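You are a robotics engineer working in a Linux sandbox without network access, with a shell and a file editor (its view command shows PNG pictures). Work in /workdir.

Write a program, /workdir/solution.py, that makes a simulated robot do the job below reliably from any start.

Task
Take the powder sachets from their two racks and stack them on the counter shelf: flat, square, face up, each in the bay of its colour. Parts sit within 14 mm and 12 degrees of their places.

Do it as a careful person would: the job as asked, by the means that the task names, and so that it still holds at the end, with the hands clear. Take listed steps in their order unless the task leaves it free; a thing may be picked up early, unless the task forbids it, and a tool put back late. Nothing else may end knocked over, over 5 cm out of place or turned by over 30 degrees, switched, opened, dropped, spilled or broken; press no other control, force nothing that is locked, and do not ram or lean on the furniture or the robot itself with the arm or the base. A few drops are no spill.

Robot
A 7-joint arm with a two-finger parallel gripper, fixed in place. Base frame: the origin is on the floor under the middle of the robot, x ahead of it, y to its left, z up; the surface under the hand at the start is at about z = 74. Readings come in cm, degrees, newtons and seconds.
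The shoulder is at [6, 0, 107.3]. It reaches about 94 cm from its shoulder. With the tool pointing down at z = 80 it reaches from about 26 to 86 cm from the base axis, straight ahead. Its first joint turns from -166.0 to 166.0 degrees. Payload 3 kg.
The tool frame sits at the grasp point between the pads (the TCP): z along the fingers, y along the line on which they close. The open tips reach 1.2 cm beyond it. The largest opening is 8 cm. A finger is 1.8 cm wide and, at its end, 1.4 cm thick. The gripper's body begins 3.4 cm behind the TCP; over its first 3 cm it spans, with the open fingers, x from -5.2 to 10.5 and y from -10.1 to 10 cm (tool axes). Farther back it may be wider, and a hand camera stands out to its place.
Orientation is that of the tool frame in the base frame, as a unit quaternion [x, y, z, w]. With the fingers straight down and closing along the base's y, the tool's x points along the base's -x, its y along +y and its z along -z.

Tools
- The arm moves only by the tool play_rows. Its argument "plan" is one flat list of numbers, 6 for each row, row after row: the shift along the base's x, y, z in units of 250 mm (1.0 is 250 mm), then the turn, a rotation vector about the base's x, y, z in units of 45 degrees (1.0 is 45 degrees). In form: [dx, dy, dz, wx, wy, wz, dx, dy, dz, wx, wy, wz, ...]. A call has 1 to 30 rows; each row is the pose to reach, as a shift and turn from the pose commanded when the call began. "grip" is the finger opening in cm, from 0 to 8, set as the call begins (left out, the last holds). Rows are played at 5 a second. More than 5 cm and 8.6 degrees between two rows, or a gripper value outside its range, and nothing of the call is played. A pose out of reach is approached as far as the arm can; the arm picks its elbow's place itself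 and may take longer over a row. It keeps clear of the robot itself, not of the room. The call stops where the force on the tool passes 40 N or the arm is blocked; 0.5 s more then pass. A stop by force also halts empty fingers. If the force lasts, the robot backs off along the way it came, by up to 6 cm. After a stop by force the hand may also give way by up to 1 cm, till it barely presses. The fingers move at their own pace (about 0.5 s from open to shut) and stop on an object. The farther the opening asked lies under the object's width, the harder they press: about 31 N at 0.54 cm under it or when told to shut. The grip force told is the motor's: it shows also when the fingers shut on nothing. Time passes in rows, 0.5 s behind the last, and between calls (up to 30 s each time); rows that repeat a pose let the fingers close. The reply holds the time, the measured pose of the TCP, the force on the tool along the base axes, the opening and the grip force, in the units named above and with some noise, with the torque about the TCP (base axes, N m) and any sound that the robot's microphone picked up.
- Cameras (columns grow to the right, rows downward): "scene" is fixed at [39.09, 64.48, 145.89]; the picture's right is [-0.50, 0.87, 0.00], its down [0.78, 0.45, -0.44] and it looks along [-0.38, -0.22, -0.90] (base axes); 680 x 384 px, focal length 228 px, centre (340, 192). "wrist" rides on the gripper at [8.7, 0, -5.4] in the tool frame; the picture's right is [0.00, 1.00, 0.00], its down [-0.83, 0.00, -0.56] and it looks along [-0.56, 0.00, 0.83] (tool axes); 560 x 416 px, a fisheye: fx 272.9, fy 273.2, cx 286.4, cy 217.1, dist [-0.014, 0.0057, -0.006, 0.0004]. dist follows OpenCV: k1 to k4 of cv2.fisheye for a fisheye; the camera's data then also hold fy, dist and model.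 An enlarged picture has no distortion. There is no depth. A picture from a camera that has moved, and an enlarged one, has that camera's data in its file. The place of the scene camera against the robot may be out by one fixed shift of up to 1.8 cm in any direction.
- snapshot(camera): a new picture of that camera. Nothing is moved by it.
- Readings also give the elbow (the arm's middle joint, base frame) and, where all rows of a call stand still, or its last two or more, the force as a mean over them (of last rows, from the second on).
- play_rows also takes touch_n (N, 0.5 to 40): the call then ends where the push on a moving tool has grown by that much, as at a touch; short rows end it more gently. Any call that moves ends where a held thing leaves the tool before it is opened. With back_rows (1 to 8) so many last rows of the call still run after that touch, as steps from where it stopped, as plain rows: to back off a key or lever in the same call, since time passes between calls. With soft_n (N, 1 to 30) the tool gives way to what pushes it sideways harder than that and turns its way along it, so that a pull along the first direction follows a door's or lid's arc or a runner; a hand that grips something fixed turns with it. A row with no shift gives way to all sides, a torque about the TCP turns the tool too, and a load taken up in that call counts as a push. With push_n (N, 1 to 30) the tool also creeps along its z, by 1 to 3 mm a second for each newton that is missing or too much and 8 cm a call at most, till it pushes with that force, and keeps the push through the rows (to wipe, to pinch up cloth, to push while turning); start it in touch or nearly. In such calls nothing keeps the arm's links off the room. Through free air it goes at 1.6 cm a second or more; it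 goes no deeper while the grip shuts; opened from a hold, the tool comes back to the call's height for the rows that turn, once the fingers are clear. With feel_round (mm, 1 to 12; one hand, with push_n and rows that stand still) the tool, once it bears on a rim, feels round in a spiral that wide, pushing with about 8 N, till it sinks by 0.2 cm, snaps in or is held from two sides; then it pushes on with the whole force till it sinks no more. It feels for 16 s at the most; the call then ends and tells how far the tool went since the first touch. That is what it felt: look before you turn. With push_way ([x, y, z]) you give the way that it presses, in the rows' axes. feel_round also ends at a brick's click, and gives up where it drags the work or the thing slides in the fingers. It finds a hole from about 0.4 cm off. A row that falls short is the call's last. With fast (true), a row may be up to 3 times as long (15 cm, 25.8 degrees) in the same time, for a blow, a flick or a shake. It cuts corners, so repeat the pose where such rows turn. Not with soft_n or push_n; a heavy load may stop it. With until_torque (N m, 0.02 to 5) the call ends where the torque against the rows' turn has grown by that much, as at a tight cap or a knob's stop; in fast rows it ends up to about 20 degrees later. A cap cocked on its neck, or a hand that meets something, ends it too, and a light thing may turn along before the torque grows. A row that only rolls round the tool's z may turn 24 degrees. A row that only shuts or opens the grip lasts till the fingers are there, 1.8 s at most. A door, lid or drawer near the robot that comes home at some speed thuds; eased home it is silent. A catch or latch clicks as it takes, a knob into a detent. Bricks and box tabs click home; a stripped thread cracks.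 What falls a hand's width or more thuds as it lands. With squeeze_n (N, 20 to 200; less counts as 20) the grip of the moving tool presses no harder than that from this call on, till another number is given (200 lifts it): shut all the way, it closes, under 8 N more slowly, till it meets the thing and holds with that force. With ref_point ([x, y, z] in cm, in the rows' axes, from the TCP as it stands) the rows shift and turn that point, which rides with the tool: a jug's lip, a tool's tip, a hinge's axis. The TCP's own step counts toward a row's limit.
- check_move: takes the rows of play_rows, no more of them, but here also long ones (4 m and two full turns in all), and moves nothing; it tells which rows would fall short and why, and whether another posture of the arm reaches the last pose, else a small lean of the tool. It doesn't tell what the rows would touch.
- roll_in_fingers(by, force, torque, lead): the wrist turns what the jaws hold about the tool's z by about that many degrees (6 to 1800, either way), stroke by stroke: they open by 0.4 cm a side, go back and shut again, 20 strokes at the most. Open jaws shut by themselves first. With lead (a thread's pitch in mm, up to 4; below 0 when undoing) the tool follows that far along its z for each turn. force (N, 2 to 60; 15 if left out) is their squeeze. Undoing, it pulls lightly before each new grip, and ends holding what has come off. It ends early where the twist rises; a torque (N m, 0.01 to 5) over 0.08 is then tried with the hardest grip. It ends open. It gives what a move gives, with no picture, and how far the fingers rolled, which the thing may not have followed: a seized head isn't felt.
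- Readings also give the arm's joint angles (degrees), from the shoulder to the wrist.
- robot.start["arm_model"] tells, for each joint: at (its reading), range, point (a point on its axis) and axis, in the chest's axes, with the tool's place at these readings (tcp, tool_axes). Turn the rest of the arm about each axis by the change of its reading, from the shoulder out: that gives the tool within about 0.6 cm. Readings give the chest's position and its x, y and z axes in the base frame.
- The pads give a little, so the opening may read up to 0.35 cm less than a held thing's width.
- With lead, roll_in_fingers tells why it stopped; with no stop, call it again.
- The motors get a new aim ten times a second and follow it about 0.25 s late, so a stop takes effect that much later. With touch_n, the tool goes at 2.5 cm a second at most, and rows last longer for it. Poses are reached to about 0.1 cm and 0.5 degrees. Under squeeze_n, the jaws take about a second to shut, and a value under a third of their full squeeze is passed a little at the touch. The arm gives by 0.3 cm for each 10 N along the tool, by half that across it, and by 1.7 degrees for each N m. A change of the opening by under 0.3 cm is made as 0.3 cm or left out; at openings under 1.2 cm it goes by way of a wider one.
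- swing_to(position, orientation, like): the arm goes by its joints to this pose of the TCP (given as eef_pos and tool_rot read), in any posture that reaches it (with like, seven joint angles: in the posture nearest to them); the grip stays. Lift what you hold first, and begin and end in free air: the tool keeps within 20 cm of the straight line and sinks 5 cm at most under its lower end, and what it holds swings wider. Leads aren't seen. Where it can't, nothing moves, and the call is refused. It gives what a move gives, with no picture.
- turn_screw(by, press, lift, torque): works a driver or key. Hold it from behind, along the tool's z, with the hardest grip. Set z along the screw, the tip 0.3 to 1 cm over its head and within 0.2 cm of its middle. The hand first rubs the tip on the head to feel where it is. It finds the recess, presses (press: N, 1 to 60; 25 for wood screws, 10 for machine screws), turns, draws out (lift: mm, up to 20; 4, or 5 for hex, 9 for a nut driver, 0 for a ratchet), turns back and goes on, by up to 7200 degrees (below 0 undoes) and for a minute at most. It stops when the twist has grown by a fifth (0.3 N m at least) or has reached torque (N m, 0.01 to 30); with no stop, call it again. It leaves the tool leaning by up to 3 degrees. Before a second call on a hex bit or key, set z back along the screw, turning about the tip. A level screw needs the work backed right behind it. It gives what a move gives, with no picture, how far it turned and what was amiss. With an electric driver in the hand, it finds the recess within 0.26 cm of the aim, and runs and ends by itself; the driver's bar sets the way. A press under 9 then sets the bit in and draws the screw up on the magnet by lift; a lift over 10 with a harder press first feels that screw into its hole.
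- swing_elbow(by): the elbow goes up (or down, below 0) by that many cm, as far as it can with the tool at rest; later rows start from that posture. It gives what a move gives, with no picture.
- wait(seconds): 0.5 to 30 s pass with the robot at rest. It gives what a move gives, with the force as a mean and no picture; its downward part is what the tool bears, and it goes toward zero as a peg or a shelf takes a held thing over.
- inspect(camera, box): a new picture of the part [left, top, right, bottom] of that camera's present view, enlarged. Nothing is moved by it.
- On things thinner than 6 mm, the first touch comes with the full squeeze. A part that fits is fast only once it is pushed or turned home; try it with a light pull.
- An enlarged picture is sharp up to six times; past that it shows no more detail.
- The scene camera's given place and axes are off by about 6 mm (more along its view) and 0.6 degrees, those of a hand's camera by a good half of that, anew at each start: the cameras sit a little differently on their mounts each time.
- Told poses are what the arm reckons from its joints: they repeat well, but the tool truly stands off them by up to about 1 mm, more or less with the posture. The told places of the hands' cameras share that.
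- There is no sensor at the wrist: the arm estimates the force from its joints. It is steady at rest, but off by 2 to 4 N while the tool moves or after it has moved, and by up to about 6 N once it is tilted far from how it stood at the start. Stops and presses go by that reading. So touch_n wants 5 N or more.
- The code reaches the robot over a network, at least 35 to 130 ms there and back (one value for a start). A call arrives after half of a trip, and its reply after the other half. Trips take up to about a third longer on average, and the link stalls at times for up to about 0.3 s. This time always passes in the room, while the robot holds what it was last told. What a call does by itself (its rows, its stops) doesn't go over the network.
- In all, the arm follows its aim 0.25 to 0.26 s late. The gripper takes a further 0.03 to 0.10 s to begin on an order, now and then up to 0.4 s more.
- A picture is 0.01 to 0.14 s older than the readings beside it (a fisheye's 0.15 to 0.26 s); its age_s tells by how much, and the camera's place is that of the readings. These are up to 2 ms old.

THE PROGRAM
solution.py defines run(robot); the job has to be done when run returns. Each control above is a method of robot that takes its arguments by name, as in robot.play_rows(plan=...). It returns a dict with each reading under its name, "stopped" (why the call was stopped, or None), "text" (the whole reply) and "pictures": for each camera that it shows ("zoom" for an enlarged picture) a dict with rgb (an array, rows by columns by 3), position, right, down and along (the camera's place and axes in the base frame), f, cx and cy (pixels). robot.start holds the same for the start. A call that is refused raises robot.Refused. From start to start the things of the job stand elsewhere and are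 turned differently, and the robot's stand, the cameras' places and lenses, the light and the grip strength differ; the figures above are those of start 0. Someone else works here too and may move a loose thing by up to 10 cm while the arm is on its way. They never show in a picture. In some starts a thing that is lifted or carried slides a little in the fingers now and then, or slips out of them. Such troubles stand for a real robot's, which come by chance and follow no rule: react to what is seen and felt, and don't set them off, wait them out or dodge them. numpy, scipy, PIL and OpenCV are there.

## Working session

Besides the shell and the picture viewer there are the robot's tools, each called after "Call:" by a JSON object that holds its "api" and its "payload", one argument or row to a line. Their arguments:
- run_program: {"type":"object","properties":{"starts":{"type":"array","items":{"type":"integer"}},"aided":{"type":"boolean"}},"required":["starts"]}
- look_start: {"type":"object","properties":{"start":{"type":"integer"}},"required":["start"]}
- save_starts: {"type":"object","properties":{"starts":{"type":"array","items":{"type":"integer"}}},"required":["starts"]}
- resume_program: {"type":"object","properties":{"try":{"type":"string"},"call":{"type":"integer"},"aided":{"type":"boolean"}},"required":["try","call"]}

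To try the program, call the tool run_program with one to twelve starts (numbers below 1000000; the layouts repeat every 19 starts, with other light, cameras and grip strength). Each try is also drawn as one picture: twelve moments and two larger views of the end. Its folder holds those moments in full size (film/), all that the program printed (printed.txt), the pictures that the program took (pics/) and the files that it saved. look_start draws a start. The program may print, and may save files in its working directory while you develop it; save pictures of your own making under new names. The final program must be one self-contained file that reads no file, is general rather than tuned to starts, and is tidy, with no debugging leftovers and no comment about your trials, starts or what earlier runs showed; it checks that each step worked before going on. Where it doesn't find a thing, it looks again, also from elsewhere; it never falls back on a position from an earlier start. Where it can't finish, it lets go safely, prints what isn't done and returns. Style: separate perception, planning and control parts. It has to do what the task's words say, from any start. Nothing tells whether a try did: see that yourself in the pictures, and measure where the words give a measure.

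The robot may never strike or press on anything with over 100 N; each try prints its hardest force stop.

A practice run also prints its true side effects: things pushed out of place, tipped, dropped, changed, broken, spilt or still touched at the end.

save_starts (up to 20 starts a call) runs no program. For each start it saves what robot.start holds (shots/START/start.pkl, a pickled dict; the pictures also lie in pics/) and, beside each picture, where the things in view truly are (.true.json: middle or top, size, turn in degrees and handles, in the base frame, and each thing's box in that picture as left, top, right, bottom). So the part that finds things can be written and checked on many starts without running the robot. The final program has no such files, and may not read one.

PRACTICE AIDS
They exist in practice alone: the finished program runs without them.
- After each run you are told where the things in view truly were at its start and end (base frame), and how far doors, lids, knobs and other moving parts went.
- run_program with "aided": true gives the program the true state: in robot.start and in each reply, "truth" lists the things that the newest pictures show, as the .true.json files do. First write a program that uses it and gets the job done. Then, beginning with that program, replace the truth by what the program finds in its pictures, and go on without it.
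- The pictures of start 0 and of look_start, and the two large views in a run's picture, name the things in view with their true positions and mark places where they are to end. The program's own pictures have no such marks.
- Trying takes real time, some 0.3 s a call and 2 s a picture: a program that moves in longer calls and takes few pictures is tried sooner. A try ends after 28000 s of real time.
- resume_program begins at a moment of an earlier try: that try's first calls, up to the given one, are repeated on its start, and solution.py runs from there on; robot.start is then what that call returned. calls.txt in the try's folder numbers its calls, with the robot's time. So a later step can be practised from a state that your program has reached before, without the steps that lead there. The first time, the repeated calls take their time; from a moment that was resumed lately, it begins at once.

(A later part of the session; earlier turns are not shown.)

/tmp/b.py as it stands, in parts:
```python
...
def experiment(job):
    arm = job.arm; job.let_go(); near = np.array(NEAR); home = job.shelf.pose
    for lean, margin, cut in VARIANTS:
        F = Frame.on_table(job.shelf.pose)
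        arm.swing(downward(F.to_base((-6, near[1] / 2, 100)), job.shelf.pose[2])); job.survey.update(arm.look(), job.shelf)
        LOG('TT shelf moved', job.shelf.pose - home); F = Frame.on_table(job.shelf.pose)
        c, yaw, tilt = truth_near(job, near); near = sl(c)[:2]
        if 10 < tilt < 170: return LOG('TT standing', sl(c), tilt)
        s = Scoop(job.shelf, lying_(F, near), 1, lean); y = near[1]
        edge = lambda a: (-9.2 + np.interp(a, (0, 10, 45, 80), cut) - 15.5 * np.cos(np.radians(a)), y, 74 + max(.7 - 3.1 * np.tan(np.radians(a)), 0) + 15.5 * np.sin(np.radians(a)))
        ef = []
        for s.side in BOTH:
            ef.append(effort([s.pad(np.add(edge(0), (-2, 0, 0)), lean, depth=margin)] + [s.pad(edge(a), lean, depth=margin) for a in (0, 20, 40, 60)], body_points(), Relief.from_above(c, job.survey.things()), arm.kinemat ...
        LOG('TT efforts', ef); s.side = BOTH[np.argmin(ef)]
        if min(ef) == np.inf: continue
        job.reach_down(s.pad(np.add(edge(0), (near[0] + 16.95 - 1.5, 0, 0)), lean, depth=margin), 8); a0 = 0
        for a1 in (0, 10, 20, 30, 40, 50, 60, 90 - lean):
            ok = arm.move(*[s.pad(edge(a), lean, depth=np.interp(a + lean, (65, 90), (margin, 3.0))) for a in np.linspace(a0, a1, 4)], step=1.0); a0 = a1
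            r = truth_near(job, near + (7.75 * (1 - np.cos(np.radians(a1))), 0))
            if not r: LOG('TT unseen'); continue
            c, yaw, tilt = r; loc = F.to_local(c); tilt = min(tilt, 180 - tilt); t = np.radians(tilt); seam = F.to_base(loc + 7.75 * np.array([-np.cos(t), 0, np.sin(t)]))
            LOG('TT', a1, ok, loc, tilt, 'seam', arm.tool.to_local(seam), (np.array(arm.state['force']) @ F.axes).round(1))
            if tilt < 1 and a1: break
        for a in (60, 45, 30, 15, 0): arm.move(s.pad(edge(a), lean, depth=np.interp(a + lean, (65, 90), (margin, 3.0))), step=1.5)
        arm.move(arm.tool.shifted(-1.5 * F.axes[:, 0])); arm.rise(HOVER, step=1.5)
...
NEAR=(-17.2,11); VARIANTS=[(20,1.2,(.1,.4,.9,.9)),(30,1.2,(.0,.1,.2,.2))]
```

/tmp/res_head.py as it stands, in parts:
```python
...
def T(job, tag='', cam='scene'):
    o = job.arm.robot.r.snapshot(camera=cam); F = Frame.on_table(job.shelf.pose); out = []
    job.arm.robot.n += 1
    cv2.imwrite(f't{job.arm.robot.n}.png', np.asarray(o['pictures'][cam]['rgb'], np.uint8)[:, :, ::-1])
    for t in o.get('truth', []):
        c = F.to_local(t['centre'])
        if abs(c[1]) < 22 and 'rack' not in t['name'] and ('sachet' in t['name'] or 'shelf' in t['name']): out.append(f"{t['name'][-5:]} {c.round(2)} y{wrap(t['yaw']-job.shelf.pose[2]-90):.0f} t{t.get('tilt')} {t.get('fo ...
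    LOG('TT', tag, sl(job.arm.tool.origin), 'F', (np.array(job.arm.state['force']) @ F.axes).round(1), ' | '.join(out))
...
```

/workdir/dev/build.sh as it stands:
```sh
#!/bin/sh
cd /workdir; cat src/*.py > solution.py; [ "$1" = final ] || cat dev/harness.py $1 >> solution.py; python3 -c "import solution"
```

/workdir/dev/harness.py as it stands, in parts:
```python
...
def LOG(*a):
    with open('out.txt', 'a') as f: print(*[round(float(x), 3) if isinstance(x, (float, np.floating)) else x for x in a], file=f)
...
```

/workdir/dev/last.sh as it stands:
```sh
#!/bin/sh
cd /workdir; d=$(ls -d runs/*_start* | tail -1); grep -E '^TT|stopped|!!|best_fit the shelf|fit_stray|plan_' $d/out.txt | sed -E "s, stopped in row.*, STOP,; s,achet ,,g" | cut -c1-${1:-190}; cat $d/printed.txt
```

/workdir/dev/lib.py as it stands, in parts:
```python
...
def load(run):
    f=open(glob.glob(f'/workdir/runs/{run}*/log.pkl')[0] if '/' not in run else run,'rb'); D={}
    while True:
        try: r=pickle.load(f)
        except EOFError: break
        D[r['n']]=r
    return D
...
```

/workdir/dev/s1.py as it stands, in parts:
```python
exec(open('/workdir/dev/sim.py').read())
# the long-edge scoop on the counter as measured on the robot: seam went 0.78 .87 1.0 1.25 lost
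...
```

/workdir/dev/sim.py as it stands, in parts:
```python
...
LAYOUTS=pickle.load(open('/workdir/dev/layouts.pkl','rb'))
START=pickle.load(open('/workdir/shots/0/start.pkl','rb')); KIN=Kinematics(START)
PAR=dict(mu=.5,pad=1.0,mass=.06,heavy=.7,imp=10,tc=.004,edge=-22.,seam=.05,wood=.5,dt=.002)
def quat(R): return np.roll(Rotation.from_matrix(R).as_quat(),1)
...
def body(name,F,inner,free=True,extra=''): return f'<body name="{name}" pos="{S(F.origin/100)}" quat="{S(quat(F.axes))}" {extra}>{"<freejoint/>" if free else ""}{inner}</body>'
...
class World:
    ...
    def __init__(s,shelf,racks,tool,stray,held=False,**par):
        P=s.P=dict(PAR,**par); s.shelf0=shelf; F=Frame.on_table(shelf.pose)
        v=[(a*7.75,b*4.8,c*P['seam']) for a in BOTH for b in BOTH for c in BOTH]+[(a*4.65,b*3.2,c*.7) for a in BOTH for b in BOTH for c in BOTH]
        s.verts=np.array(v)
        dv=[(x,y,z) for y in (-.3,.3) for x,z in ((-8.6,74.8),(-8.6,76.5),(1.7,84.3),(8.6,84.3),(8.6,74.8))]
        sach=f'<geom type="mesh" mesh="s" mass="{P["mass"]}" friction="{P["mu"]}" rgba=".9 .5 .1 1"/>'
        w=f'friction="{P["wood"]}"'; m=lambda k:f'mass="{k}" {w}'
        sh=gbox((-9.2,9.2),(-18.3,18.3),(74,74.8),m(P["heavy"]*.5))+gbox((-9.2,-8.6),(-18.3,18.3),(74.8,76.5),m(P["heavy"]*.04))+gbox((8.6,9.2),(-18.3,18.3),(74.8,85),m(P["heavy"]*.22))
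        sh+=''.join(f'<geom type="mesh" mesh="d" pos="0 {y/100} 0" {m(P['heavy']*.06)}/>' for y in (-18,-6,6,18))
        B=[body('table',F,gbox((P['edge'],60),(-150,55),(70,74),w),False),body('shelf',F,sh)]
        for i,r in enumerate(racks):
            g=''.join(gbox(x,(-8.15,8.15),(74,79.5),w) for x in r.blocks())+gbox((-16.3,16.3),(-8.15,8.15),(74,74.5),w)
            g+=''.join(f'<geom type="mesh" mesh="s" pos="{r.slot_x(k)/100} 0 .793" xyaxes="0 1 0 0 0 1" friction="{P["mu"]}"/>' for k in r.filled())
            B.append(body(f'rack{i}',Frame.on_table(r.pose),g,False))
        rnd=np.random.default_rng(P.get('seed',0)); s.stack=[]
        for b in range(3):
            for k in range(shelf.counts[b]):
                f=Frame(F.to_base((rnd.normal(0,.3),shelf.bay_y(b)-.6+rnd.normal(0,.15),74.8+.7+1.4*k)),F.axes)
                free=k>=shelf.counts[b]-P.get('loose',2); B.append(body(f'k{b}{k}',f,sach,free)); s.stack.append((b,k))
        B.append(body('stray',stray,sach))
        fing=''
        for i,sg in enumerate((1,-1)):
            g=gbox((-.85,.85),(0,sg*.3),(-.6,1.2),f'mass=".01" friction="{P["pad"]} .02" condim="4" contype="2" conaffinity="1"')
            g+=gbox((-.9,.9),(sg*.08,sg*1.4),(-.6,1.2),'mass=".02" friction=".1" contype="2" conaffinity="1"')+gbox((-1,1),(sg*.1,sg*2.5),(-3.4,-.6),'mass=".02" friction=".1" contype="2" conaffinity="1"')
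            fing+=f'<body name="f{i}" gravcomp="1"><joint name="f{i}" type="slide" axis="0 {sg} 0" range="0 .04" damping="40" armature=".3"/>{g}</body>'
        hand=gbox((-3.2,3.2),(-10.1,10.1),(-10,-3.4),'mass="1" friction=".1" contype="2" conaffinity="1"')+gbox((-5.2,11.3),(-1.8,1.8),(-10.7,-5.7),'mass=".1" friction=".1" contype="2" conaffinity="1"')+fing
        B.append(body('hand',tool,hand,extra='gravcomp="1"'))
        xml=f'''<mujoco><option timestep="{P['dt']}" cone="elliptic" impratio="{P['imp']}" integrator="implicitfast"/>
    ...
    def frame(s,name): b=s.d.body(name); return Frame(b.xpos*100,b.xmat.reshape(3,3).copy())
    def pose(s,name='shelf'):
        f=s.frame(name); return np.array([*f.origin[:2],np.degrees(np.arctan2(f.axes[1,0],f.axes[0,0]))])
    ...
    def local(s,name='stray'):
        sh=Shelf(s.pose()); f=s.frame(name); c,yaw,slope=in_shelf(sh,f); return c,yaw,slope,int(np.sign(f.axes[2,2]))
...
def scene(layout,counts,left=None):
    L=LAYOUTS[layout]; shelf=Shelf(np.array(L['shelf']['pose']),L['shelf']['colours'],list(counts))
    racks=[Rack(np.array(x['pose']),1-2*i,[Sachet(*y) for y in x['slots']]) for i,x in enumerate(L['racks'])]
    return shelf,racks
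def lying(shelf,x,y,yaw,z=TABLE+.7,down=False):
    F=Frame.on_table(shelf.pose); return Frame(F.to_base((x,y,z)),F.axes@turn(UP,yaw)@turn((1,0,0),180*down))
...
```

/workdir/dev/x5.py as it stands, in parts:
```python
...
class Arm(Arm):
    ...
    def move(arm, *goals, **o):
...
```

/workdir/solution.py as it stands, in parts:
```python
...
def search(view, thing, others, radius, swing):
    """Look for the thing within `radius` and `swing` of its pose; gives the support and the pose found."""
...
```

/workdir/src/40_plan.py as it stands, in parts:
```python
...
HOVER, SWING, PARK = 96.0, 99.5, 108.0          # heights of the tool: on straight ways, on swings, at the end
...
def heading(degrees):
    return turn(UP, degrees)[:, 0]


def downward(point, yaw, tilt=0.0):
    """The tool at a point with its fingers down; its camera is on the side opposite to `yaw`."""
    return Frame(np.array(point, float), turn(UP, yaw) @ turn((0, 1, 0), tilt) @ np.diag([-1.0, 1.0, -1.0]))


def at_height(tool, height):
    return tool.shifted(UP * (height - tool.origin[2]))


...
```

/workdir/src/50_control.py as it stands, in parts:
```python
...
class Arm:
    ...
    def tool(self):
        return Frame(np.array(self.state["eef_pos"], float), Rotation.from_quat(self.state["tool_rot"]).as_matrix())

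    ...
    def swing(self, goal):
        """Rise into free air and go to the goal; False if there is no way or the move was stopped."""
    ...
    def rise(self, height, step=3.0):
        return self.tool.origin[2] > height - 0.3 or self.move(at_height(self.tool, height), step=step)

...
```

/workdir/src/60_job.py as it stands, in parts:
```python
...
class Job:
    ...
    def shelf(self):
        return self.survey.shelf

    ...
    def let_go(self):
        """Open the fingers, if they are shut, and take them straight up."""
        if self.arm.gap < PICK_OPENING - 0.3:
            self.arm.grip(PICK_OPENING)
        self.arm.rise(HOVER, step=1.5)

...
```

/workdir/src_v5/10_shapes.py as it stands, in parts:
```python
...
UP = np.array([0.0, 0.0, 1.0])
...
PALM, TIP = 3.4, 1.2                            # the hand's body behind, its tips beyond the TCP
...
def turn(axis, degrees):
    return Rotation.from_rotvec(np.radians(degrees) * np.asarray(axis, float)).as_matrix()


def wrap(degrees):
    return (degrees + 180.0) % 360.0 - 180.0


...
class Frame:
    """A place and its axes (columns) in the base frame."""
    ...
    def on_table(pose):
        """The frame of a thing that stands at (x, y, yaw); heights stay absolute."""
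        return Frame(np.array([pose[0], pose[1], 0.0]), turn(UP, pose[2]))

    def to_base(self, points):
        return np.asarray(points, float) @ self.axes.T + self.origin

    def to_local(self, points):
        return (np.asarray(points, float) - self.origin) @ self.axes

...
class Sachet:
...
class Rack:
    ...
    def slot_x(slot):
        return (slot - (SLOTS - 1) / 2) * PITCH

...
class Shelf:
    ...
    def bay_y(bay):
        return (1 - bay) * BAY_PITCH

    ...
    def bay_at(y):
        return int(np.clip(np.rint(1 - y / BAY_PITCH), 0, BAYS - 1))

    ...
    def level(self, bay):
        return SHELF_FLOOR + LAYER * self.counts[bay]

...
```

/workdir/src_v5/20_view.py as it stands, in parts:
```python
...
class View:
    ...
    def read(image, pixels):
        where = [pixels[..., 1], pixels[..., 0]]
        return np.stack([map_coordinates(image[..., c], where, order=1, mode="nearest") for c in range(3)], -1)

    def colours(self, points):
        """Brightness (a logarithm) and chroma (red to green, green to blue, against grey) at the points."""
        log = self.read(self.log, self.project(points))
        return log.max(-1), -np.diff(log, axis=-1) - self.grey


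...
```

View /tmp/a.png

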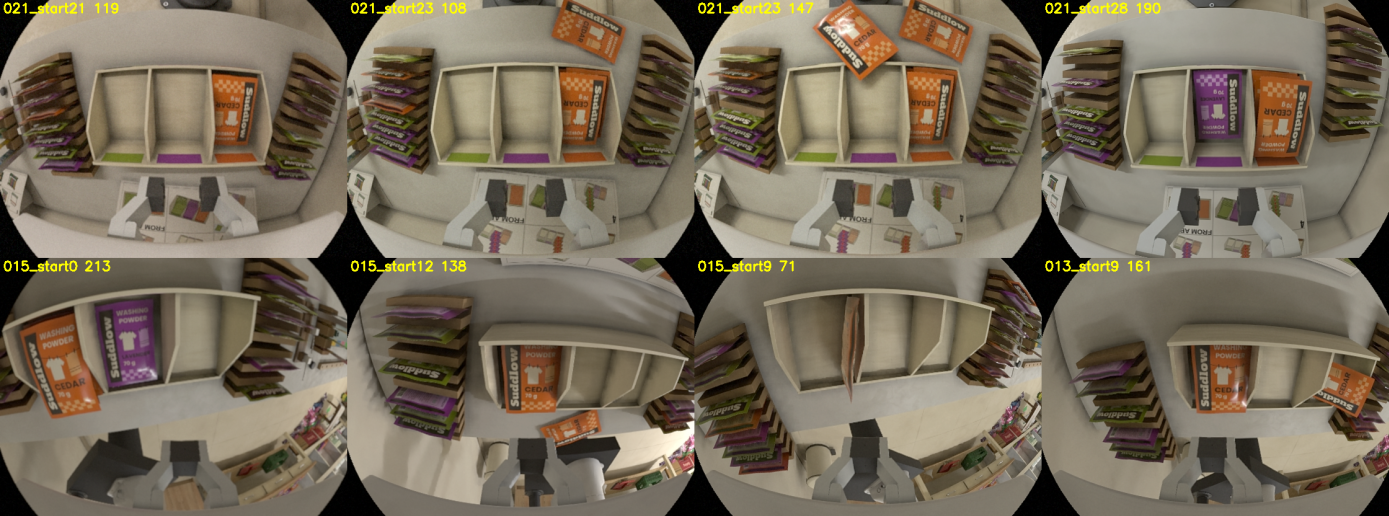

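```bash
cd /workdir; sed -i 's/mass=.06,/mass=.07,/' dev/sim.py; cat > dev/s2.py <<'E'
exec(open('/workdir/dev/sim.py').read())
from collections import Counter
from multiprocessing import Pool
def kind(w,shelf,racks):
    (x,y,z),yaw,slope,up=w.local(); f=w.frame('stray')
    if z<70: return 'floor'
    top=f.to_base(w.verts)[:,2].max()
    if x>9.2 and abs(y)<24 and (slope<30 or top<82): return 'behind'
    if slope>30: return 'steep'
    for r in racks:
        l=Frame.on_table(r.pose).to_local(f.origin)
        if abs(l[0])<17 and abs(l[1])<9.5 and z>79: return 'racktop'
    if abs(x)<3 and abs(y)<15 and abs(yaw)<25 and slope<15 and z<shelf.level(shelf.bay_at(y))+1.6: return 'bayflat'
    if z<75.2: return 'counter' if x<0 else 'behind'
    if z<77.6 and x<-9: return 'onlip'
    return 'tilted'
def state(rnd):
    """a random moment of a job"""
    lay=int(rnd.choice(list(LAYOUTS))); shelf,racks=scene(lay,(0,0,0)); order=[]
    for most,bays in ((1,(0,2,1)),(None,(0,1,2))):
        for bay in bays:
            pl=[(r,k) for r in sorted(racks,key=lambda r:-r.side*shelf.bay_y(bay)) for k in reversed(range(9)) if r.slots[k].colour==shelf.colours[bay] and all(o[0] is not r or o[1]!=k for o in order)]
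            order+=[(r,k,bay) for r,k in pl[:most]]
    n=rnd.integers(18)
    for r,k,bay in order[:n]: r.slots[k]=None; shelf.counts[bay]+=1
    r,k,bay=order[n]; face=r.slots[k].facing; r.slots[k]=None
    return shelf,racks,r,k,bay,face
def rows(poses,step=5.,spin=16.):
    P=[poses[0]]
    for g in poses[1:]:
        a=P[-1]; n=int(max(np.linalg.norm((g-a)[:3])/step,abs(g-a)[3]/spin))+1; P+=[a+(g-a)*(k+1)/n for k in range(n)]
    return np.array(P)
def trial(a):
    name,seed=a; rnd=np.random.default_rng(seed); shelf,racks,r,k,bay,face=state(rnd); F=Frame.on_table(shelf.pose)
    s=F.to_local(Frame.on_table(r.pose).to_base((r.slot_x(k),0,0))); ry=r.pose[2]-shelf.pose[2]
    # yaw of the face normal: ends at +90 (face toward +y) ; long axis is 90 from it
    y0=ry+(0 if face>0 else 180); P=rows(ROUTES[name](s[0],s[1],y0,shelf.bay_y(bay),shelf,bay,r.side)); out=[]
    w=World(shelf,racks,downward((30,0,130),0),lying(shelf,40,0,0),loose=1,nokin=1,mu=rnd.uniform(.35,.6),wood=.3,seed=seed,**EXTRA); q0=w.d.qpos.copy()
    b=w.m.body('stray'); a=w.m.jnt_qposadr[b.jntadr[0]]; v=w.m.jnt_dofadr[b.jntadr[0]]; N=4
    for t in (np.arange(N)+rnd.random(N))/N*(len(P)-1):
        i=int(t); p=P[i]+(P[i+1]-P[i])*(t-i); vel=(P[i+1]-P[i])*5*SPEED
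        R=F.axes@turn(UP,p[3])@np.array([[0,0,1],[1,0,0],[0,1,0]])@turn(rnd.normal(0,1.,3),1)
        if len(p)>4: R=R@turn((1,0,0),p[4])
        w.d.qpos[:]=q0; w.d.qvel[:]=0; w.d.qpos[a:a+7]=(*F.to_base((p[0],p[1],p[2]+4.8))/100,*quat(R))
        w.d.qvel[v:v+6]=(*(F.axes@vel[:3]/100),*(R.T@UP*np.radians(vel[3])+rnd.normal(0,.4,3)))
        mujoco.mj_step(w.m,w.d,700); out.append((kind(w,shelf,racks),(len(P)-1)*.2/N,p,w.local()))
    return out
SPEED=1; EXTRA={}
def end(y0): return y0+wrap(90-y0)
def A(*p): return [np.array(x,float) for x in p]
def report(names,n=100):
    with Pool(2) as pool:
        for name in names:
            R=[x for o in pool.map(trial,[(name,s) for s in range(n)]) for x in o]; C=Counter()
            for k,wt,*_ in R: C[k]+=wt/n
            print(f'{name:14s} T {sum(C.values()):.1f} bad {sum(C[k] for k in ("floor","behind","counter")):.2f} |',*[f'{k} {C[k]:.2f}' for k in ('floor','behind','counter','onlip','racktop','tilted','bayflat','steep')],flush=True)
            pickle.dump(R,open(f'/tmp/drop_{name}.pkl','wb'))
ROUTES={}
def route(name,f): ROUTES[name]=f
route('diag',lambda x,y,a,by,*_:A((x,y,88.4,a),(0,by-3,88.4,end(a))))
route('aligned',lambda x,y,a,by,*_:A((x,y,88.4,a),(0,y-3*np.sign(y),88.4,end(a)),(0,by-3,88.4,end(a))))
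route('diaglow',lambda x,y,a,by,*_:A((x,y,85.7,a),(0,by-3,85.7,end(a))))
for xl in (0,2,3.5,5):
  for z in (85.7,):
    route(f'lane{xl}',lambda x,y,a,by,*_,xl=xl,z=z:A((x,y,z,a),(xl,23*np.sign(y),z,end(a)),(xl,by-3,z,end(a))))
    route(f'cross{xl}',lambda x,y,a,by,*_,xl=xl,z=z:A((x,y,z,a),(xl,y,z,a),(xl,by-3,z,a),(xl/2,by-3,z,end(a))))
if __name__=='__main__': report(sys.argv[1:] or list(ROUTES))
E
time python3 dev/s2.py
```

```text
diag           T 1.6 bad 0.11 | floor 0.00 behind 0.08 counter 0.02 onlip 0.11 racktop 0.11 tilted 0.27 bayflat 0.26 steep 0.71
aligned        T 2.5 bad 0.03 | floor 0.00 behind 0.01 counter 0.01 onlip 0.03 racktop 0.78 tilted 0.16 bayflat 0.53 steep 0.98
diaglow        T 1.6 bad 0.09 | floor 0.01 behind 0.06 counter 0.03 onlip 0.10 racktop 0.09 tilted 0.31 bayflat 0.26 steep 0.71
lane0          T 2.3 bad 0.04 | floor 0.01 behind 0.00 counter 0.03 onlip 0.07 racktop 0.30 tilted 0.21 bayflat 0.55 steep 1.13
cross0         T 3.1 bad 0.09 | floor 0.02 behind 0.01 counter 0.07 onlip 0.24 racktop 0.10 tilted 0.82 bayflat 0.27 steep 1.58
lane2          T 2.3 bad 0.04 | floor 0.01 behind 0.02 counter 0.01 onlip 0.07 racktop 0.35 tilted 0.21 bayflat 0.38 steep 1.25
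cross2         T 3.1 bad 0.08 | floor 0.02 behind 0.01 counter 0.06 onlip 0.09 racktop 0.13 tilted 0.97 bayflat 0.36 steep 1.46
lane3.5        T 2.3 bad 0.03 | floor 0.00 behind 0.02 counter 0.01 onlip 0.06 racktop 0.35 tilted 0.36 bayflat 0.11 steep 1.38
cross3.5       T 3.1 bad 0.27 | floor 0.02 behind 0.20 counter 0.06 onlip 0.12 racktop 0.16 tilted 0.90 bayflat 0.25 steep 1.39
lane5          T 2.3 bad 0.05 | floor 0.01 behind 0.04 counter 0.00 onlip 0.04 racktop 0.38 tilted 0.35 bayflat 0.03 steep 1.45
cross5         T 3.1 bad 0.45 | floor 0.02 behind 0.38 counter 0.06 onlip 0.10 racktop 0.12 tilted 0.64 bayflat 0.21 steep 1.59
real	1m34.740s
user	3m0.418s
sys	0m0.478s
```

```bash
cd /workdir; sed -n '/^# drops on the way/,/^class Job/p' runs/045_start7/solution.py | head -24; cat > /tmp/t.py <<'E'
exec(open('/workdir/dev/lib.py').read())
import re
out=[]
for d in sorted(glob.glob('runs/04[56]_start*')):
    L=open(d+'/out.txt').read().split('\n'); D=load(d+'/log.pkl')
    for i,l in enumerate(L):
        if not l.startswith('DROP'): continue
        call=int(l.split('call')[1]); r=D[max(n for n in D if n<=call)]; nx=D[min(n for n in D if n>call)]
        F=Frame.on_table(r['shelf']['pose'])
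        mv=[m for m in (re.match(r'\s+#(\d+) (\w+) (\S+) \[(.*?)\] F .* g (\S+)',x) for x in L[max(0,i-12):i]) if m]
        P=[(int(m.group(1)),F.to_local(eval('['+m.group(4)+']')),float(m.group(5))) for m in mv]
        fits=[]
        for x in L[i+1:]:
            if x.startswith(('plan_pinch','RESULT')): break
            m=re.match(r'fit_stray \d (\S+) \[.*?\] \[(.*?)\] (\S+) (\S+)',x)
            if m: fits.append((float(m.group(1)),np.array(m.group(2).split(),float),float(m.group(3)),float(m.group(4))))
        best=max(fits,key=lambda f:f[0]) if fits else None
        at=np.array(re.search(r'\[([^\[]*?)\] yaw',l).group(1).split(),float); yaw=float(l.split('yaw')[1].split()[0])
        j=max(k for k,p in enumerate(P) if p[2]>.5 and p[2]<1.5); goal=P[j+1][1]
        out.append(dict(run=d,at=at,yaw=yaw,goal=goal,shelf=nx['shelf'],racks=nx['racks'],best=best,line=l))
        print(d[5:],at,yaw,'->',goal.round()[:2],'|',best and (best[0],best[1].round(1),round(best[2]),round(best[3])))
pickle.dump(out,open('dev/realdrops.pkl','wb'))
E
python3 /tmp/t.py | sed 's/array//; s/  */ /g'
```

```text
# drops on the way, then the rescue
import random
class Arm(Arm):
    left = 1e9; armed = False; dropped = False
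    def carry(arm, goal):
        armed, arm.armed = arm.armed, False
        way = np.linalg.norm(goal.origin - arm.tool.origin)
        if not armed: return super().carry(goal)
        if arm.left > way:
            arm.left -= way; return super().carry(goal)
        f, a = arm.left / way, arm.tool
        arm.left = arm.rnd.uniform(0, GAP); arm.dropped = True
        half = a.toward(goal, .5)
        if half.axes[:,0] @ arm.kinematics.forward((arm.kinematics.posture(goal) + arm.state["joint angles"]) / 2)[0].axes[:,0] < 0: half = Frame(half.origin, turn(UP, 180) @ half.axes)
        P = lambda f: a.toward(half, 2 * f) if f < .5 else half.toward(goal, min(2 * f - 1, 1))
        arm.move(*[P(x) for x in np.linspace(0, f, 4)[1:]], step=5, spin=16, fast=True)
        at = sl(arm.tool.origin); yaw = np.degrees(np.arctan2(arm.tool.axes[1, 0], arm.tool.axes[0, 0])) - JOB[0].shelf.pose[2]
        arm.move(P(f + .15), P(f + .3), step=5, spin=16, fast=True, grip=1.7); arm.grip(2.3)
        LOG('DROP', JOB[0].now, JOB[0].shelf.counts, 'f', round(f, 2), at, 'yaw', round(wrap(2 * yaw) / 2), 'call', arm.robot.n)
        return False
GAP = 120
class Job(Job):
045_start0 [ 9. -12.5 96. ] -52.0 -> [ 4. -0.] | (0.169, ([12.2, -4.9, 78.4]), 90, 34)
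045_start0 [-0.5 11.6 96. ] 36.0 -> [-0. 2.] | (0.153, ([-1.4, -0.1, 78.6]), 4, 5)
045_start0 [ 12.2 -30.5 96.1] -90.0 -> [ 8. -22.] | (0.128, ([ 12. , -29.5, 84.8]), -84, 89)
045_start0 [ 4.2 -26.8 96. ] -74.0 -> [ 2. -22.] | (0.041, ([ 6. , -26.6, 80.4]), 86, 86)
045_start1 [-16.9 28.7 96. ] -85.0 -> [-12. 23.] | (0.269, ([-17.1, 2.6, 74.7]), 62, 7)
045_start1 [-2.9 4.8 96. ] 20.0 -> [ 0. -2.] | (0.262, ([-14.3, 0.5, 76.7]), -4, 10)
045_start1 [-0. 29.4 95.9] -89.0 -> [-0. 16.] | (0.104, ([ 0.2, 28.8, 80.1]), -87, 86)
045_start10 [-0.3 -6.9 96. ] 75.0 -> [-0. 6.] | (0.383, ([-17.8, -1.5, 74.5]), -76, 2)
045_start10 [-1.7 5.7 96. ] -20.0 -> [ 0. -2.] | (0.225, ([-9.5, 0.2, 77.2]), 0, 12)
045_start10 [ 2.4 -29.1 96. ] -67.0 -> [ 1. -24.] | (0.051, ([ 2.5, -29.4, 85.1]), -63, 89)
045_start10 [ 8.1 25.7 95.9] 86.0 -> [ 5. 12.] | (0.224, ([ 7.4, 26.9, 86.1]), 85, 73)
045_start2 [-3.7 18.2 96. ] -31.0 -> [-0. 10.] | (0.388, ([-17.1, 21.1, 74.4]), -20, 2)
045_start2 [ 4.7 -12.2 95.9] 88.0 -> [ 1. -3.] | (0.158, ([ 14.7, -12. , 76.9]), 90, 32)
045_start2 [ -5.1 -23.4 96. ] 54.0 -> [ -2. -17.] | (0.393, ([-16.2, -16.4, 74.7]), -82, 0)
045_start5 [ 9.6 -22.8 96. ] -72.0 -> [ 6. -11.] | (0.026, ([23.9, 19. , 92.9]), -35, 73)
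045_start5 [-12.2 22.9 95.9] 71.0 -> [-8. 13.] | (0.284, ([-17.2, 14.9, 75.2]), 15, 9)
045_start5 [-0.7 9.6 96. ] 48.0 -> [-0. -4.] | (0.279, ([-16.3, 11.2, 76.3]), 10, 4)
045_start6 [-11.3 30.7 96. ] -87.0 -> [-8. 24.] | (0.033, ([20.6, 15.4, 93.3]), -32, 83)
045_start6 [ 1. -19.4 96. ] -50.0 -> [ 0. -9.] | (0.381, ([ -6. , -21.8, 77.2]), -5, 35)
045_start6 [ -2.5 -10.7 95.9] -26.0 -> [ 0. -2.] | (0.445, ([ -3.4, -12. , 77.1]), -6, 2)
045_start6 [10.1 20.9 96. ] -68.0 -> [6. 7.] | (0.06, ([10.2, 10.9, 82.2]), 11, 81)
045_start6 [-3.2 22.2 96. ] -70.0 -> [-2. 9.] | (0.415, ([-18.1, 14.9, 74.5]), -2, 2)
045_start7 [ 1.5 23. 95.9] -60.0 -> [ 1. 17.] | (0.413, ([-17.3, 18.5, 74.6]), -1, 3)
045_start7 [-0. 1.4 95.9] -9.0 -> [-0. -2.] | (0.067, ([ 0.5, 0.3, 76.6]), 0, 5)
045_start7 [ 0.8 -4.3 96.1] -22.0 -> [-0. -2.] | (0.258, ([-3.8, 0.8, 79.8]), -4, 3)
045_start7 [ -0.2 -19.7 96. ] -29.0 -> [ 0. -14.] | (0.134, ([ -3. , -20.5, 78.7]), -3, 57)
045_start7 [ 9.7 22.5 96. ] -83.0 -> [ 6. 10.] | (0.224, ([15.4, 7.5, 78.2]), 1, 38)
045_start8 [ -6.1 -30.7 96. ] -64.0 -> [ -4. -17.] | (0.14, ([ -4.6, -29.5, 82.9]), -84, 61)
045_start8 [-9.2 27.2 96. ] 67.0 -> [-6. 16.] | (0.301, ([-17.2, 11. , 74.6]), -2, 1)
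045_start8 [-12.3 -29.5 96. ] -14.0 -> [ -7. -23.] | (0.273, ([-18.4, -18.3, 74.5]), 23, 1)
046_start11 [ 1.9 -26.8 96. ] -13.0 -> [ 0. 10.] | (0.682, ([ 2.7, -23.1, 84.8]), 14, 3)
046_start11 [ 2.1 -27.9 96.1] -72.0 -> [-0. -2.] | (0.634, ([ 6.5, -27.3, 80.1]), -65, 1)
046_start11 [ 2.4 30.1 96. ] -12.0 -> [ -0. -14.] | (0.585, ([ 2.1, 32.6, 83.6]), -11, 36)
046_start11 [-0.1 -8.9 96. ] 0.0 -> [ 0. -14.] | (0.238, ([-11.4, -21.2, 77.6]), 13, 28)
046_start13 [-0.5 33.2 95.9] -13.0 -> [-0. 10.] | (0.54, ([-0.2, 33. , 92.8]), -70, 79)
046_start13 [ 4.7 -30.1 96. ] -76.0 -> [ 0. -2.] | (0.833, ([ 5.6, -27.3, 84.8]), -67, 1)
046_start14 [ 2.9 34.3 96. ] -85.0 -> [ 0. 10.] | (0.087, ([ 6.5, 31.5, 88.8]), 30, 77)
046_start14 [-0.2 34.4 96. ] -72.0 -> [-0. -2.] | (0.538, ([ 1.1, 31.9, 82.3]), 84, 32)
046_start14 [ 0. -15.1 96. ] 0.0 -> [-0. -2.] | (0.371, ([ 0.8, -11.5, 76.7]), 0, 2)
046_start3 [ 11.2 -33.9 96. ] -72.0 -> [-0. 10.] | (0.048, ([ 19.8, -18.1, 93.3]), 75, 77)
046_start3 [-0. 28. 96.] 0.0 -> [ 0. -2.] | (0.674, ([ 0.3, 18.4, 84.8]), 4, 3)
046_start3 [ 8.8 34.5 96. ] -63.0 -> [ 0. -14.] | (0.125, ([ 9.4, 33.4, 85.2]), -61, 89)
046_start3 [ 2.4 31.9 95.9] 66.0 -> [ -0. -14.] | (0.649, ([ 1.1, 34.6, 80.2]), -86, 2)
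046_start4 [ 0.1 0.5 96.1] 0.0 -> [-0. 10.] | (0.397, ([ 0.4, 0.2, 77. ]), 4, 2)
046_start4 [ -2.2 -30. 96. ] 53.0 -> [ 0. 10.] | (0.196, ([ -1.9, -29.4, 83. ]), 75, 61)
046_start4 [-11.6 -29.8 96. ] 74.0 -> [ 0. 10.] | (0.087, ([ 9.2, 12.9, 89.3]), -86, 89)
046_start4 [ 0. 23. 96.] 0.0 -> [-0. -2.] | (0.084, ([-5. , 21.4, 86.3]), -57, 81)
046_start4 [ 0.1 -25.9 96. ] 0.0 -> [ -0. -14.] | (0.114, ([ 0.6, -20.8, 78.5]), -13, 62)
046_start9 [-16.2 31.8 95.9] -57.0 -> [-0. 10.] | (0.545, ([-9.5, 33. , 84.8]), -58, 0)
046_start9 [ -0. -11.8 96. ] -1.0 -> [ 0. -2.] | (0.404, ([ -0.8, -12. , 77. ]), 4, 2)
046_start9 [-11.8 -28.4 96. ] -9.0 -> [ -0. -14.] | (0.038, ([ 21.2, -11.4, 90.6]), -73, 87)
```

```bash
cd /workdir; sed -i "s/solref=\"{P\['tc'\]} 1\"/solref=\"{P['tc']} {P['zeta']}\"/; s/dt=.002)/dt=.002,zeta=1)/" dev/sim.py; cat > dev/s3.py <<'E'
__name__='x'; exec(open('/workdir/dev/s2.py').read()); __name__='__main__'
RD=[d for d in pickle.load(open('/workdir/dev/realdrops.pkl','rb')) if d['best'][0]>.1]
def one(par):
    rnd=np.random.default_rng(0); hit=[];C=Counter(); par=dict(par); vz=par.pop('vz',0)
    for d in RD:
        shelf=Shelf(**d['shelf']); F=Frame.on_table(shelf.pose); racks=[Rack(x['pose'],1-2*i,[y and Sachet(*y) for y in x['slots']]) for i,x in enumerate(d['racks'])]
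        w=World(shelf,racks,downward((30,0,130),0),lying(shelf,40,0,0),loose=1,nokin=1,wood=.05,**par); q0=w.d.qpos.copy()
        b=w.m.body('stray'); a=w.m.jnt_qposadr[b.jntadr[0]]; v=w.m.jnt_dofadr[b.jntadr[0]]; u=(d['goal']-d['at'])*(1,1,0); u/=np.linalg.norm(u); h=0
        for k in range(8):
            f=rnd.random(); p=d['at']+u*2.5*f*f+rnd.normal(0,.15,3); R=F.axes@turn(UP,d['yaw']+rnd.normal(0,3))@turn((1,0,0),90+rnd.normal(0,1))
            w.d.qpos[:]=q0; w.d.qvel[:]=0; w.d.qpos[a:a+7]=(*F.to_base(p-2.8*UP)/100,*quat(R)); w.d.qvel[v:v+6]=(*(F.axes@(u*.16*f-vz*UP)),*rnd.normal(0,.4,3))
            mujoco.mj_step(w.m,w.d,900); c,yaw,slope,_=w.local(); _,c0,y0,s0=d['best']
            h+=np.linalg.norm((c-c0)*(1,1,2))<5 and abs(slope-s0)<20
            if '045' in d['run']: C[kind(w,shelf,racks)]+=1/8
        hit.append(h/8)
    return f'{par} vz {vz} hit {np.mean(hit):.2f} any {np.mean(np.array(hit)>0):.2f} '+' '.join(f'{k} {v:.0f}' for k,v in sorted(C.items()))
if __name__=='__main__':
    G=eval(sys.argv[1])
    with Pool(2) as p:
        for r in p.imap(one,G): print(r,flush=True)
E
time python3 dev/s3.py "[dict(mu=m,tc=t,zeta=z,imp=i) for m in (.15,.25,.35,.5) for t,z,i in ((.004,1,10),(.02,1,1),(.01,.4,10))]+[dict(mu=m,vz=.7) for m in (.25,.4)]"
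```

```text
{'mu': 0.15, 'tc': 0.004, 'zeta': 1, 'imp': 10} vz 0 hit 0.25 any 0.53 bayflat 3 behind 1 counter 2 floor 9 racktop 0 steep 6 tilted 2
{'mu': 0.15, 'tc': 0.02, 'zeta': 1, 'imp': 1} vz 0 hit 0.23 any 0.45 bayflat 4 behind 1 counter 2 floor 8 steep 8 tilted 2
{'mu': 0.15, 'tc': 0.01, 'zeta': 0.4, 'imp': 10} vz 0 hit 0.22 any 0.45 bayflat 3 behind 1 counter 2 floor 10 onlip 0 racktop 0 steep 6 tilted 2
{'mu': 0.25, 'tc': 0.004, 'zeta': 1, 'imp': 10} vz 0 hit 0.29 any 0.65 bayflat 3 behind 1 counter 6 floor 5 onlip 0 racktop 1 steep 6 tilted 3
{'mu': 0.25, 'tc': 0.02, 'zeta': 1, 'imp': 1} vz 0 hit 0.28 any 0.55 bayflat 4 behind 2 counter 5 floor 3 onlip 0 steep 9 tilted 2
{'mu': 0.25, 'tc': 0.01, 'zeta': 0.4, 'imp': 10} vz 0 hit 0.31 any 0.62 bayflat 3 behind 1 counter 6 floor 5 onlip 0 racktop 0 steep 6 tilted 2
{'mu': 0.35, 'tc': 0.004, 'zeta': 1, 'imp': 10} vz 0 hit 0.30 any 0.65 bayflat 3 behind 1 counter 4 floor 2 onlip 4 racktop 0 steep 7 tilted 3
{'mu': 0.35, 'tc': 0.02, 'zeta': 1, 'imp': 1} vz 0 hit 0.28 any 0.60 bayflat 3 behind 1 counter 4 floor 0 onlip 3 racktop 0 steep 10 tilted 3
{'mu': 0.35, 'tc': 0.01, 'zeta': 0.4, 'imp': 10} vz 0 hit 0.33 any 0.70 bayflat 2 behind 1 counter 6 floor 1 onlip 4 racktop 0 steep 7 tilted 3
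{'mu': 0.5, 'tc': 0.004, 'zeta': 1, 'imp': 10} vz 0 hit 0.23 any 0.53 bayflat 2 behind 1 counter 0 floor 1 onlip 4 racktop 0 steep 11 tilted 5
{'mu': 0.5, 'tc': 0.02, 'zeta': 1, 'imp': 1} vz 0 hit 0.21 any 0.42 bayflat 2 behind 1 counter 0 floor 1 onlip 3 racktop 0 steep 13 tilted 4
{'mu': 0.5, 'tc': 0.01, 'zeta': 0.4, 'imp': 10} vz 0 hit 0.21 any 0.42 bayflat 2 behind 1 counter 1 floor 2 onlip 4 racktop 0 steep 10 tilted 3
{'mu': 0.25} vz 0.7 hit 0.34 any 0.65 bayflat 3 behind 2 counter 6 floor 4 onlip 0 racktop 1 steep 5 tilted 3
{'mu': 0.4} vz 0.7 hit 0.29 any 0.62 bayflat 3 behind 1 counter 4 floor 1 onlip 4 racktop 1 steep 7 tilted 4
real	2m5.332s
user	3m57.915s
sys	0m0.171s
```

```bash
cd /workdir; sed -i "s/(70,74),w),False)/(70,74),f'friction=\"{P[\"top\"]}\"'),False)/; s/PAR=dict(mu=.5,/PAR=dict(top=.4,mu=.3,/; s/wood=.5/wood=.05/" dev/sim.py; sed -i 's/mu=rnd.uniform(.35,.6),wood=.3/mu=rnd.uniform(.25,.35)/' dev/s2.py; python3 dev/s3.py "[dict(mu=m,top=t) for m in (.25,.3) for t in (.3,.45,.6)]"; python3 dev/s2.py
```

```text
{'mu': 0.25, 'top': 0.3} vz 0 hit 0.31 any 0.68 bayflat 2 behind 1 counter 7 floor 3 onlip 1 racktop 1 steep 6 tilted 3
{'mu': 0.25, 'top': 0.45} vz 0 hit 0.32 any 0.68 bayflat 2 behind 1 counter 5 floor 1 onlip 4 racktop 1 steep 6 tilted 3
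{'mu': 0.25, 'top': 0.6} vz 0 hit 0.31 any 0.68 bayflat 2 behind 1 counter 4 floor 1 onlip 5 racktop 1 steep 6 tilted 4
{'mu': 0.3, 'top': 0.3} vz 0 hit 0.31 any 0.68 bayflat 3 behind 1 counter 5 floor 2 onlip 3 racktop 1 steep 6 tilted 3
{'mu': 0.3, 'top': 0.45} vz 0 hit 0.29 any 0.65 bayflat 3 behind 1 counter 4 floor 1 onlip 5 racktop 1 steep 6 tilted 3
{'mu': 0.3, 'top': 0.6} vz 0 hit 0.26 any 0.60 bayflat 3 behind 1 counter 2 floor 1 onlip 6 racktop 1 steep 7 tilted 3
diag           T 1.6 bad 0.24 | floor 0.01 behind 0.10 counter 0.13 onlip 0.15 racktop 0.13 tilted 0.21 bayflat 0.39 steep 0.45
aligned        T 2.5 bad 0.07 | floor 0.01 behind 0.01 counter 0.06 onlip 0.06 racktop 0.79 tilted 0.10 bayflat 0.71 steep 0.78
diaglow        T 1.6 bad 0.19 | floor 0.01 behind 0.06 counter 0.12 onlip 0.14 racktop 0.13 tilted 0.26 bayflat 0.37 steep 0.47
lane0          T 2.3 bad 0.14 | floor 0.01 behind 0.00 counter 0.13 onlip 0.07 racktop 0.35 tilted 0.15 bayflat 0.64 steep 0.95
cross0         T 3.1 bad 0.58 | floor 0.02 behind 0.02 counter 0.55 onlip 0.47 racktop 0.11 tilted 0.58 bayflat 0.50 steep 0.87
lane2          T 2.3 bad 0.11 | floor 0.03 behind 0.03 counter 0.04 onlip 0.03 racktop 0.42 tilted 0.11 bayflat 0.65 steep 0.98
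cross2         T 3.1 bad 0.30 | floor 0.02 behind 0.01 counter 0.28 onlip 0.20 racktop 0.13 tilted 0.84 bayflat 0.60 steep 1.02
lane3.5        T 2.3 bad 0.16 | floor 0.01 behind 0.04 counter 0.10 onlip 0.02 racktop 0.44 tilted 0.21 bayflat 0.26 steep 1.22
cross3.5       T 3.1 bad 0.45 | floor 0.03 behind 0.11 counter 0.31 onlip 0.13 racktop 0.15 tilted 0.79 bayflat 0.54 steep 1.04
lane5          T 2.3 bad 0.14 | floor 0.01 behind 0.06 counter 0.06 onlip 0.03 racktop 0.45 tilted 0.26 bayflat 0.15 steep 1.28
cross5         T 3.1 bad 0.55 | floor 0.02 behind 0.31 counter 0.22 onlip 0.11 racktop 0.15 tilted 0.65 bayflat 0.51 steep 1.15
```

```bash
cd /workdir; grep -nE '^(DROP|RESULT|plan_pinch|!!)' runs/046_start11/out.txt | cut -c1-200 | head -12; cat > dev/z6.py <<'E'
def truth_near(job, near):
    o = job.arm.robot.r.snapshot(camera='wrist'); job.arm.robot.n += 1; F = Frame.on_table(job.shelf.pose)
    c = [(np.linalg.norm(F.to_local(t['centre']) - near), t) for t in o['truth'] if 'powder' in t['name'] and np.linalg.norm(F.to_local(t['centre']) - near) < 6.5 and not 88 < t['tilt'] < 92]
    if not c: return None
    t = min(c, key=lambda x: x[0])[1]
    return np.array(t['centre']), t['yaw'], min(t['tilt'], 180 - t['tilt'])
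def experiment(job):
    arm = job.arm; job.let_go(); near = np.array(NEAR); F = Frame.on_table(job.shelf.pose)
    for lean, margin, cut in VARIANTS:
        arm.swing(downward(F.to_base((near[0] + 3, near[1], 103)), job.shelf.pose[2]))
        c, yaw, tilt = truth_near(job, near); near = F.to_local(c); yaw = job.shelf.pose[2] + wrap(2 * (yaw + 90 - job.shelf.pose[2])) / 2
        LOG('TT start', near, yaw - job.shelf.pose[2], tilt, lean)
        if tilt > 8: return
        u = heading(yaw); R = turn(UP, yaw) @ turn((0, 1, 0), -lean); axes = R @ downward(UP, 90 * SIDE).axes
        def pad(p, depth): return Frame(p + 4 * R[:, 0] + (TIP - depth) * R[:, 2], axes)
        def edge(a): return c + u * (HINGE + cut * a / 30) - u * (7.75 + HINGE) * np.cos(np.radians(a)) + UP * (7.75 + HINGE) * np.sin(np.radians(a))
        first = pad(edge(0) - 1.2 * u, margin); arm.swing(at_height(first, SWING)); arm.move(first, step=.5, touch_n=8, grip=8); a0 = 0
        for a1 in (0, 5, 10, 20, 30):
            ok = arm.move(*[pad(edge(a), margin) for a in np.linspace(a0, a1, 3)], step=0.5); a0 = a1
            r = truth_near(job, near + (0, 0, 6 * np.sin(np.radians(a1))))
            if not r: LOG('TT unseen'); continue
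            t = np.radians(r[2]); seam = r[0] + 7.75 * (-np.cos(t) * u + np.sin(t) * UP)
            LOG('TT', a1, ok, (r[0] - c) @ turn(UP, yaw), r[2], 'seam', arm.tool.to_local(seam))
            if r[2] < 4 and a1 > 5: break
        arm.move(*[pad(edge(a), margin) for a in np.linspace(a1, 0, 4)], first, step=.7); arm.rise(HOVER, step=1.5)
E
(cat dev/z6.py; echo "NEAR=(2.7,-23.1,84.8); SIDE=1; HINGE=4.7; VARIANTS=[(48,1.2,0),(36,1.2,0),(25,1.2,0)]") > /tmp/b.py; python3 dev/mkres.py 046_start11 154 /tmp/b.py; grep -n '#15[0-5] ' runs/046_start11/out.txt | cut -c1-100
```

```text
188:DROP orange [3, 1, 1] 5/14 [  1.9 -26.8  96. ] yaw -13 call 151
209:plan_pinch Hold(face=np.float64(-1.0), span=9.6, depth=2.0, offset=np.float64(-4.6875)) 8.0 7.213 z [ 0.18 -0.56 -0.81] [ -2.2 -22.9  84.6] [ -2.1 -24.6  90.7]
215:!! SETBACK it did not come up
228:plan_pinch Hold(face=np.float64(-1.0), span=15.5, depth=2.0, offset=np.float64(-1.65)) 8.0 5.729 z [-0.54 -0.26 -0.8 ] [  6.  -21.   84.7] [  2.5 -22.8  95.7]
234:!! SETBACK it did not come up
246:plan_pinch Hold(face=np.float64(-1.0), span=9.6, depth=2.0, offset=np.float64(0.0)) 8.0 4.624 z [ 0.26 -0.7  -0.67] [  0.  -24.3  85.5] [  0.4 -24.8  89.8]
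294:plan_pinch none
302:!! SETBACK it did not come up
324:plan_pinch none
332:!! SETBACK it did not come up
354:plan_pinch none
362:!! SETBACK it did not come up
186:   #150 play_ 247.8 [47.85, 32.2, 96.04] F [0.7, 1.4, -1.1] g 1.74 0.1 q [22, 5, 20, 130, -25, 4
187:   #151 play_ 249.3 [47.85, 32.2, 96.04] F [0.6, 1.3, -1.1] g 2.33 0.0 q [22, 5, 20, 130, -25, 4
189:   #152 swing 252.6 [44.98, 35.02, 102.94] F [0.2, 0.6, 0.7] g 2.33 0.1 q [23, -1, 19, 127, 1, 5
190:   #154 pic
191:   #155 swing 256.5 [45.03, 29.36, 102.99] F [1.3, -0.2, -1.1] g 2.33 0.1 q [32, -7, 5, 134, 1, 
```

Call:
{"api": "resume_program", "payload": {
  "try": "046_start11",
  "call": 154,
  "aided": true
}}

```text
start 11: the program crashed; ended at 257 s after 2 calls; force stops 0; side effects: none; picture: runs/053_start11/film.png
truly, at the start (base frame, cm): washing powder sachet middle [25.4, 47.2, 79.3], turned -45.0 degrees; washing powder sachet middle [28.2, 49.3, 79.3], turned -45.0 degrees; washing powder sachet middle [31.0, 51.4, 79.3], turned -45.0 degrees; washing powder sachet middle [33.9, 53.4, 79.3], turned -45.0 degrees; washing powder sachet middle [36.7, 55.5, 79.3], turned -45.0 degrees; washing powder sachet middle [39.5, 57.6, 79.3], turned -45.0 degrees; washing powder sachet middle [42.3, 59.6, 79.3], turned -45.0 degrees; washing powder sachet middle [45.2, 61.7, 79.3], turned -45.0 degrees; washing powder sachet middle [48.0, 63.7, 79.3], turned -45.0 degrees; washing powder sachet middle [71.0, -7.3, 79.3], turned -45.0 degrees; washing powder sachet middle [73.0, -4.4, 79.3], turned -45.0 degrees; washing powder sachet middle [74.9, -1.4, 79.3], turned -45.0 degrees; washing powder sachet middle [76.8, 1.5, 79.3], turned -45.0 degrees; washing powder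 sachet middle [78.7, 4.4, 79.3], turned -45.0 degrees; washing powder sachet middle [80.6, 7.3, 79.3], turned -45.0 degrees; washing powder sachet middle [82.5, 10.3, 79.3], turned -45.0 degrees
truly, at the end (base frame, cm): washing powder sachet middle [46.6, 32.6, 78.4], turned -45.0 degrees; washing powder sachet middle [28.1, 49.2, 79.3], turned 7.0 degrees; washing powder sachet middle [30.9, 51.3, 79.3], turned 7.0 degrees; washing powder sachet middle [33.8, 53.4, 79.3], turned 7.0 degrees; washing powder sachet middle [46.9, 33.1, 77.0], turned -45.0 degrees; washing powder sachet middle [39.4, 57.5, 79.3], turned 7.0 degrees; washing powder sachet middle [46.7, 33.0, 75.5], turned -45.0 degrees; washing powder sachet middle [45.1, 61.6, 79.3], turned 7.0 degrees; washing powder sachet middle [55.2, 24.5, 75.5], turned -45.0 degrees; washing powder sachet middle [68.5, -11.4, 79.3], turned 35.0 degrees; washing powder sachet middle [70.5, -8.3, 79.3], turned 36.0 degrees; washing powder sachet middle [72.4, -5.4, 79.3], turned 36.0 degrees; washing powder sachet middle [74.3, -2.5, 79.3], turned 36.0 degrees; washing powder sachet middle [76.2, 0.4, 79.3], turned 57.0 degrees; washing powder sachet middle [78.1, 3.4, 79.3], turned 57.0 degrees; washing powder sachet middle [63.8, 16.3, 75.5], turned -45.0 degrees
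Traceback (most recent call last):
  File "solution.py", line 1687, in run
    experiment(restore(Spy(robot)))
    ~~~~~~~~~~^^^^^^^^^^^^^^^^^^^^^
  File "solution.py", line 1698, in experiment
    c, yaw, tilt = truth_near(job, near); near = F.to_local(c); yaw = job.shelf.pose[2] + wrap(2 * (yaw + 90 - job.shelf.pose[2])) / 2
    ^^^^^^^^^^^^
TypeError: cannot unpack non-iterable NoneType object
```

```bash
cd /workdir; dev/last.sh 150 | grep -v best_fit
```

```text
Traceback (most recent call last):
  File "solution.py", line 1687, in run
    experiment(restore(Spy(robot)))
    ~~~~~~~~~~^^^^^^^^^^^^^^^^^^^^^
  File "solution.py", line 1698, in experiment
    c, yaw, tilt = truth_near(job, near); near = F.to_local(c); yaw = job.shelf.pose[2] + wrap(2 * (yaw + 90 - job.shelf.pose[2])) / 2
    ^^^^^^^^^^^^
TypeError: cannot unpack non-iterable NoneType object
```

```bash
cd /workdir; for d in runs/046_start*; do echo $d; awk '/^DROP/{print; on=1} /^RESULT/{on=0} on && / T .*(84\.[789]|80\.[123])\] .* (0|1|2|179|180) \[/{print; on=0}' $d/out.txt | cut -c1-120 | grep -B1 ' T '; done
```

```text
runs/046_start11
runs/046_start13
DROP orange [1, 1, 1] 7/13 [-0.5 33.2 95.9] yaw -13 call 116
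      T owder sachet [15.6, 72.6, 84.8] -54.0 0 [84.1, 85.6]
runs/046_start14
runs/046_start3
DROP green [3, 1, 4] 3/17 [ 2.4 31.9 95.9] yaw 66 call 399
      T owder sachet [10.1, 64.8, 80.2] 48.0 0 [79.5, 80.9]
runs/046_start4
runs/046_start9
DROP orange [2, 1, 1] 2/10 [-16.2  31.8  95.9] yaw -57 call 141
      T owder sachet [14.4, 66.5, 84.8] -103.0 0 [84.1, 85.6]
```

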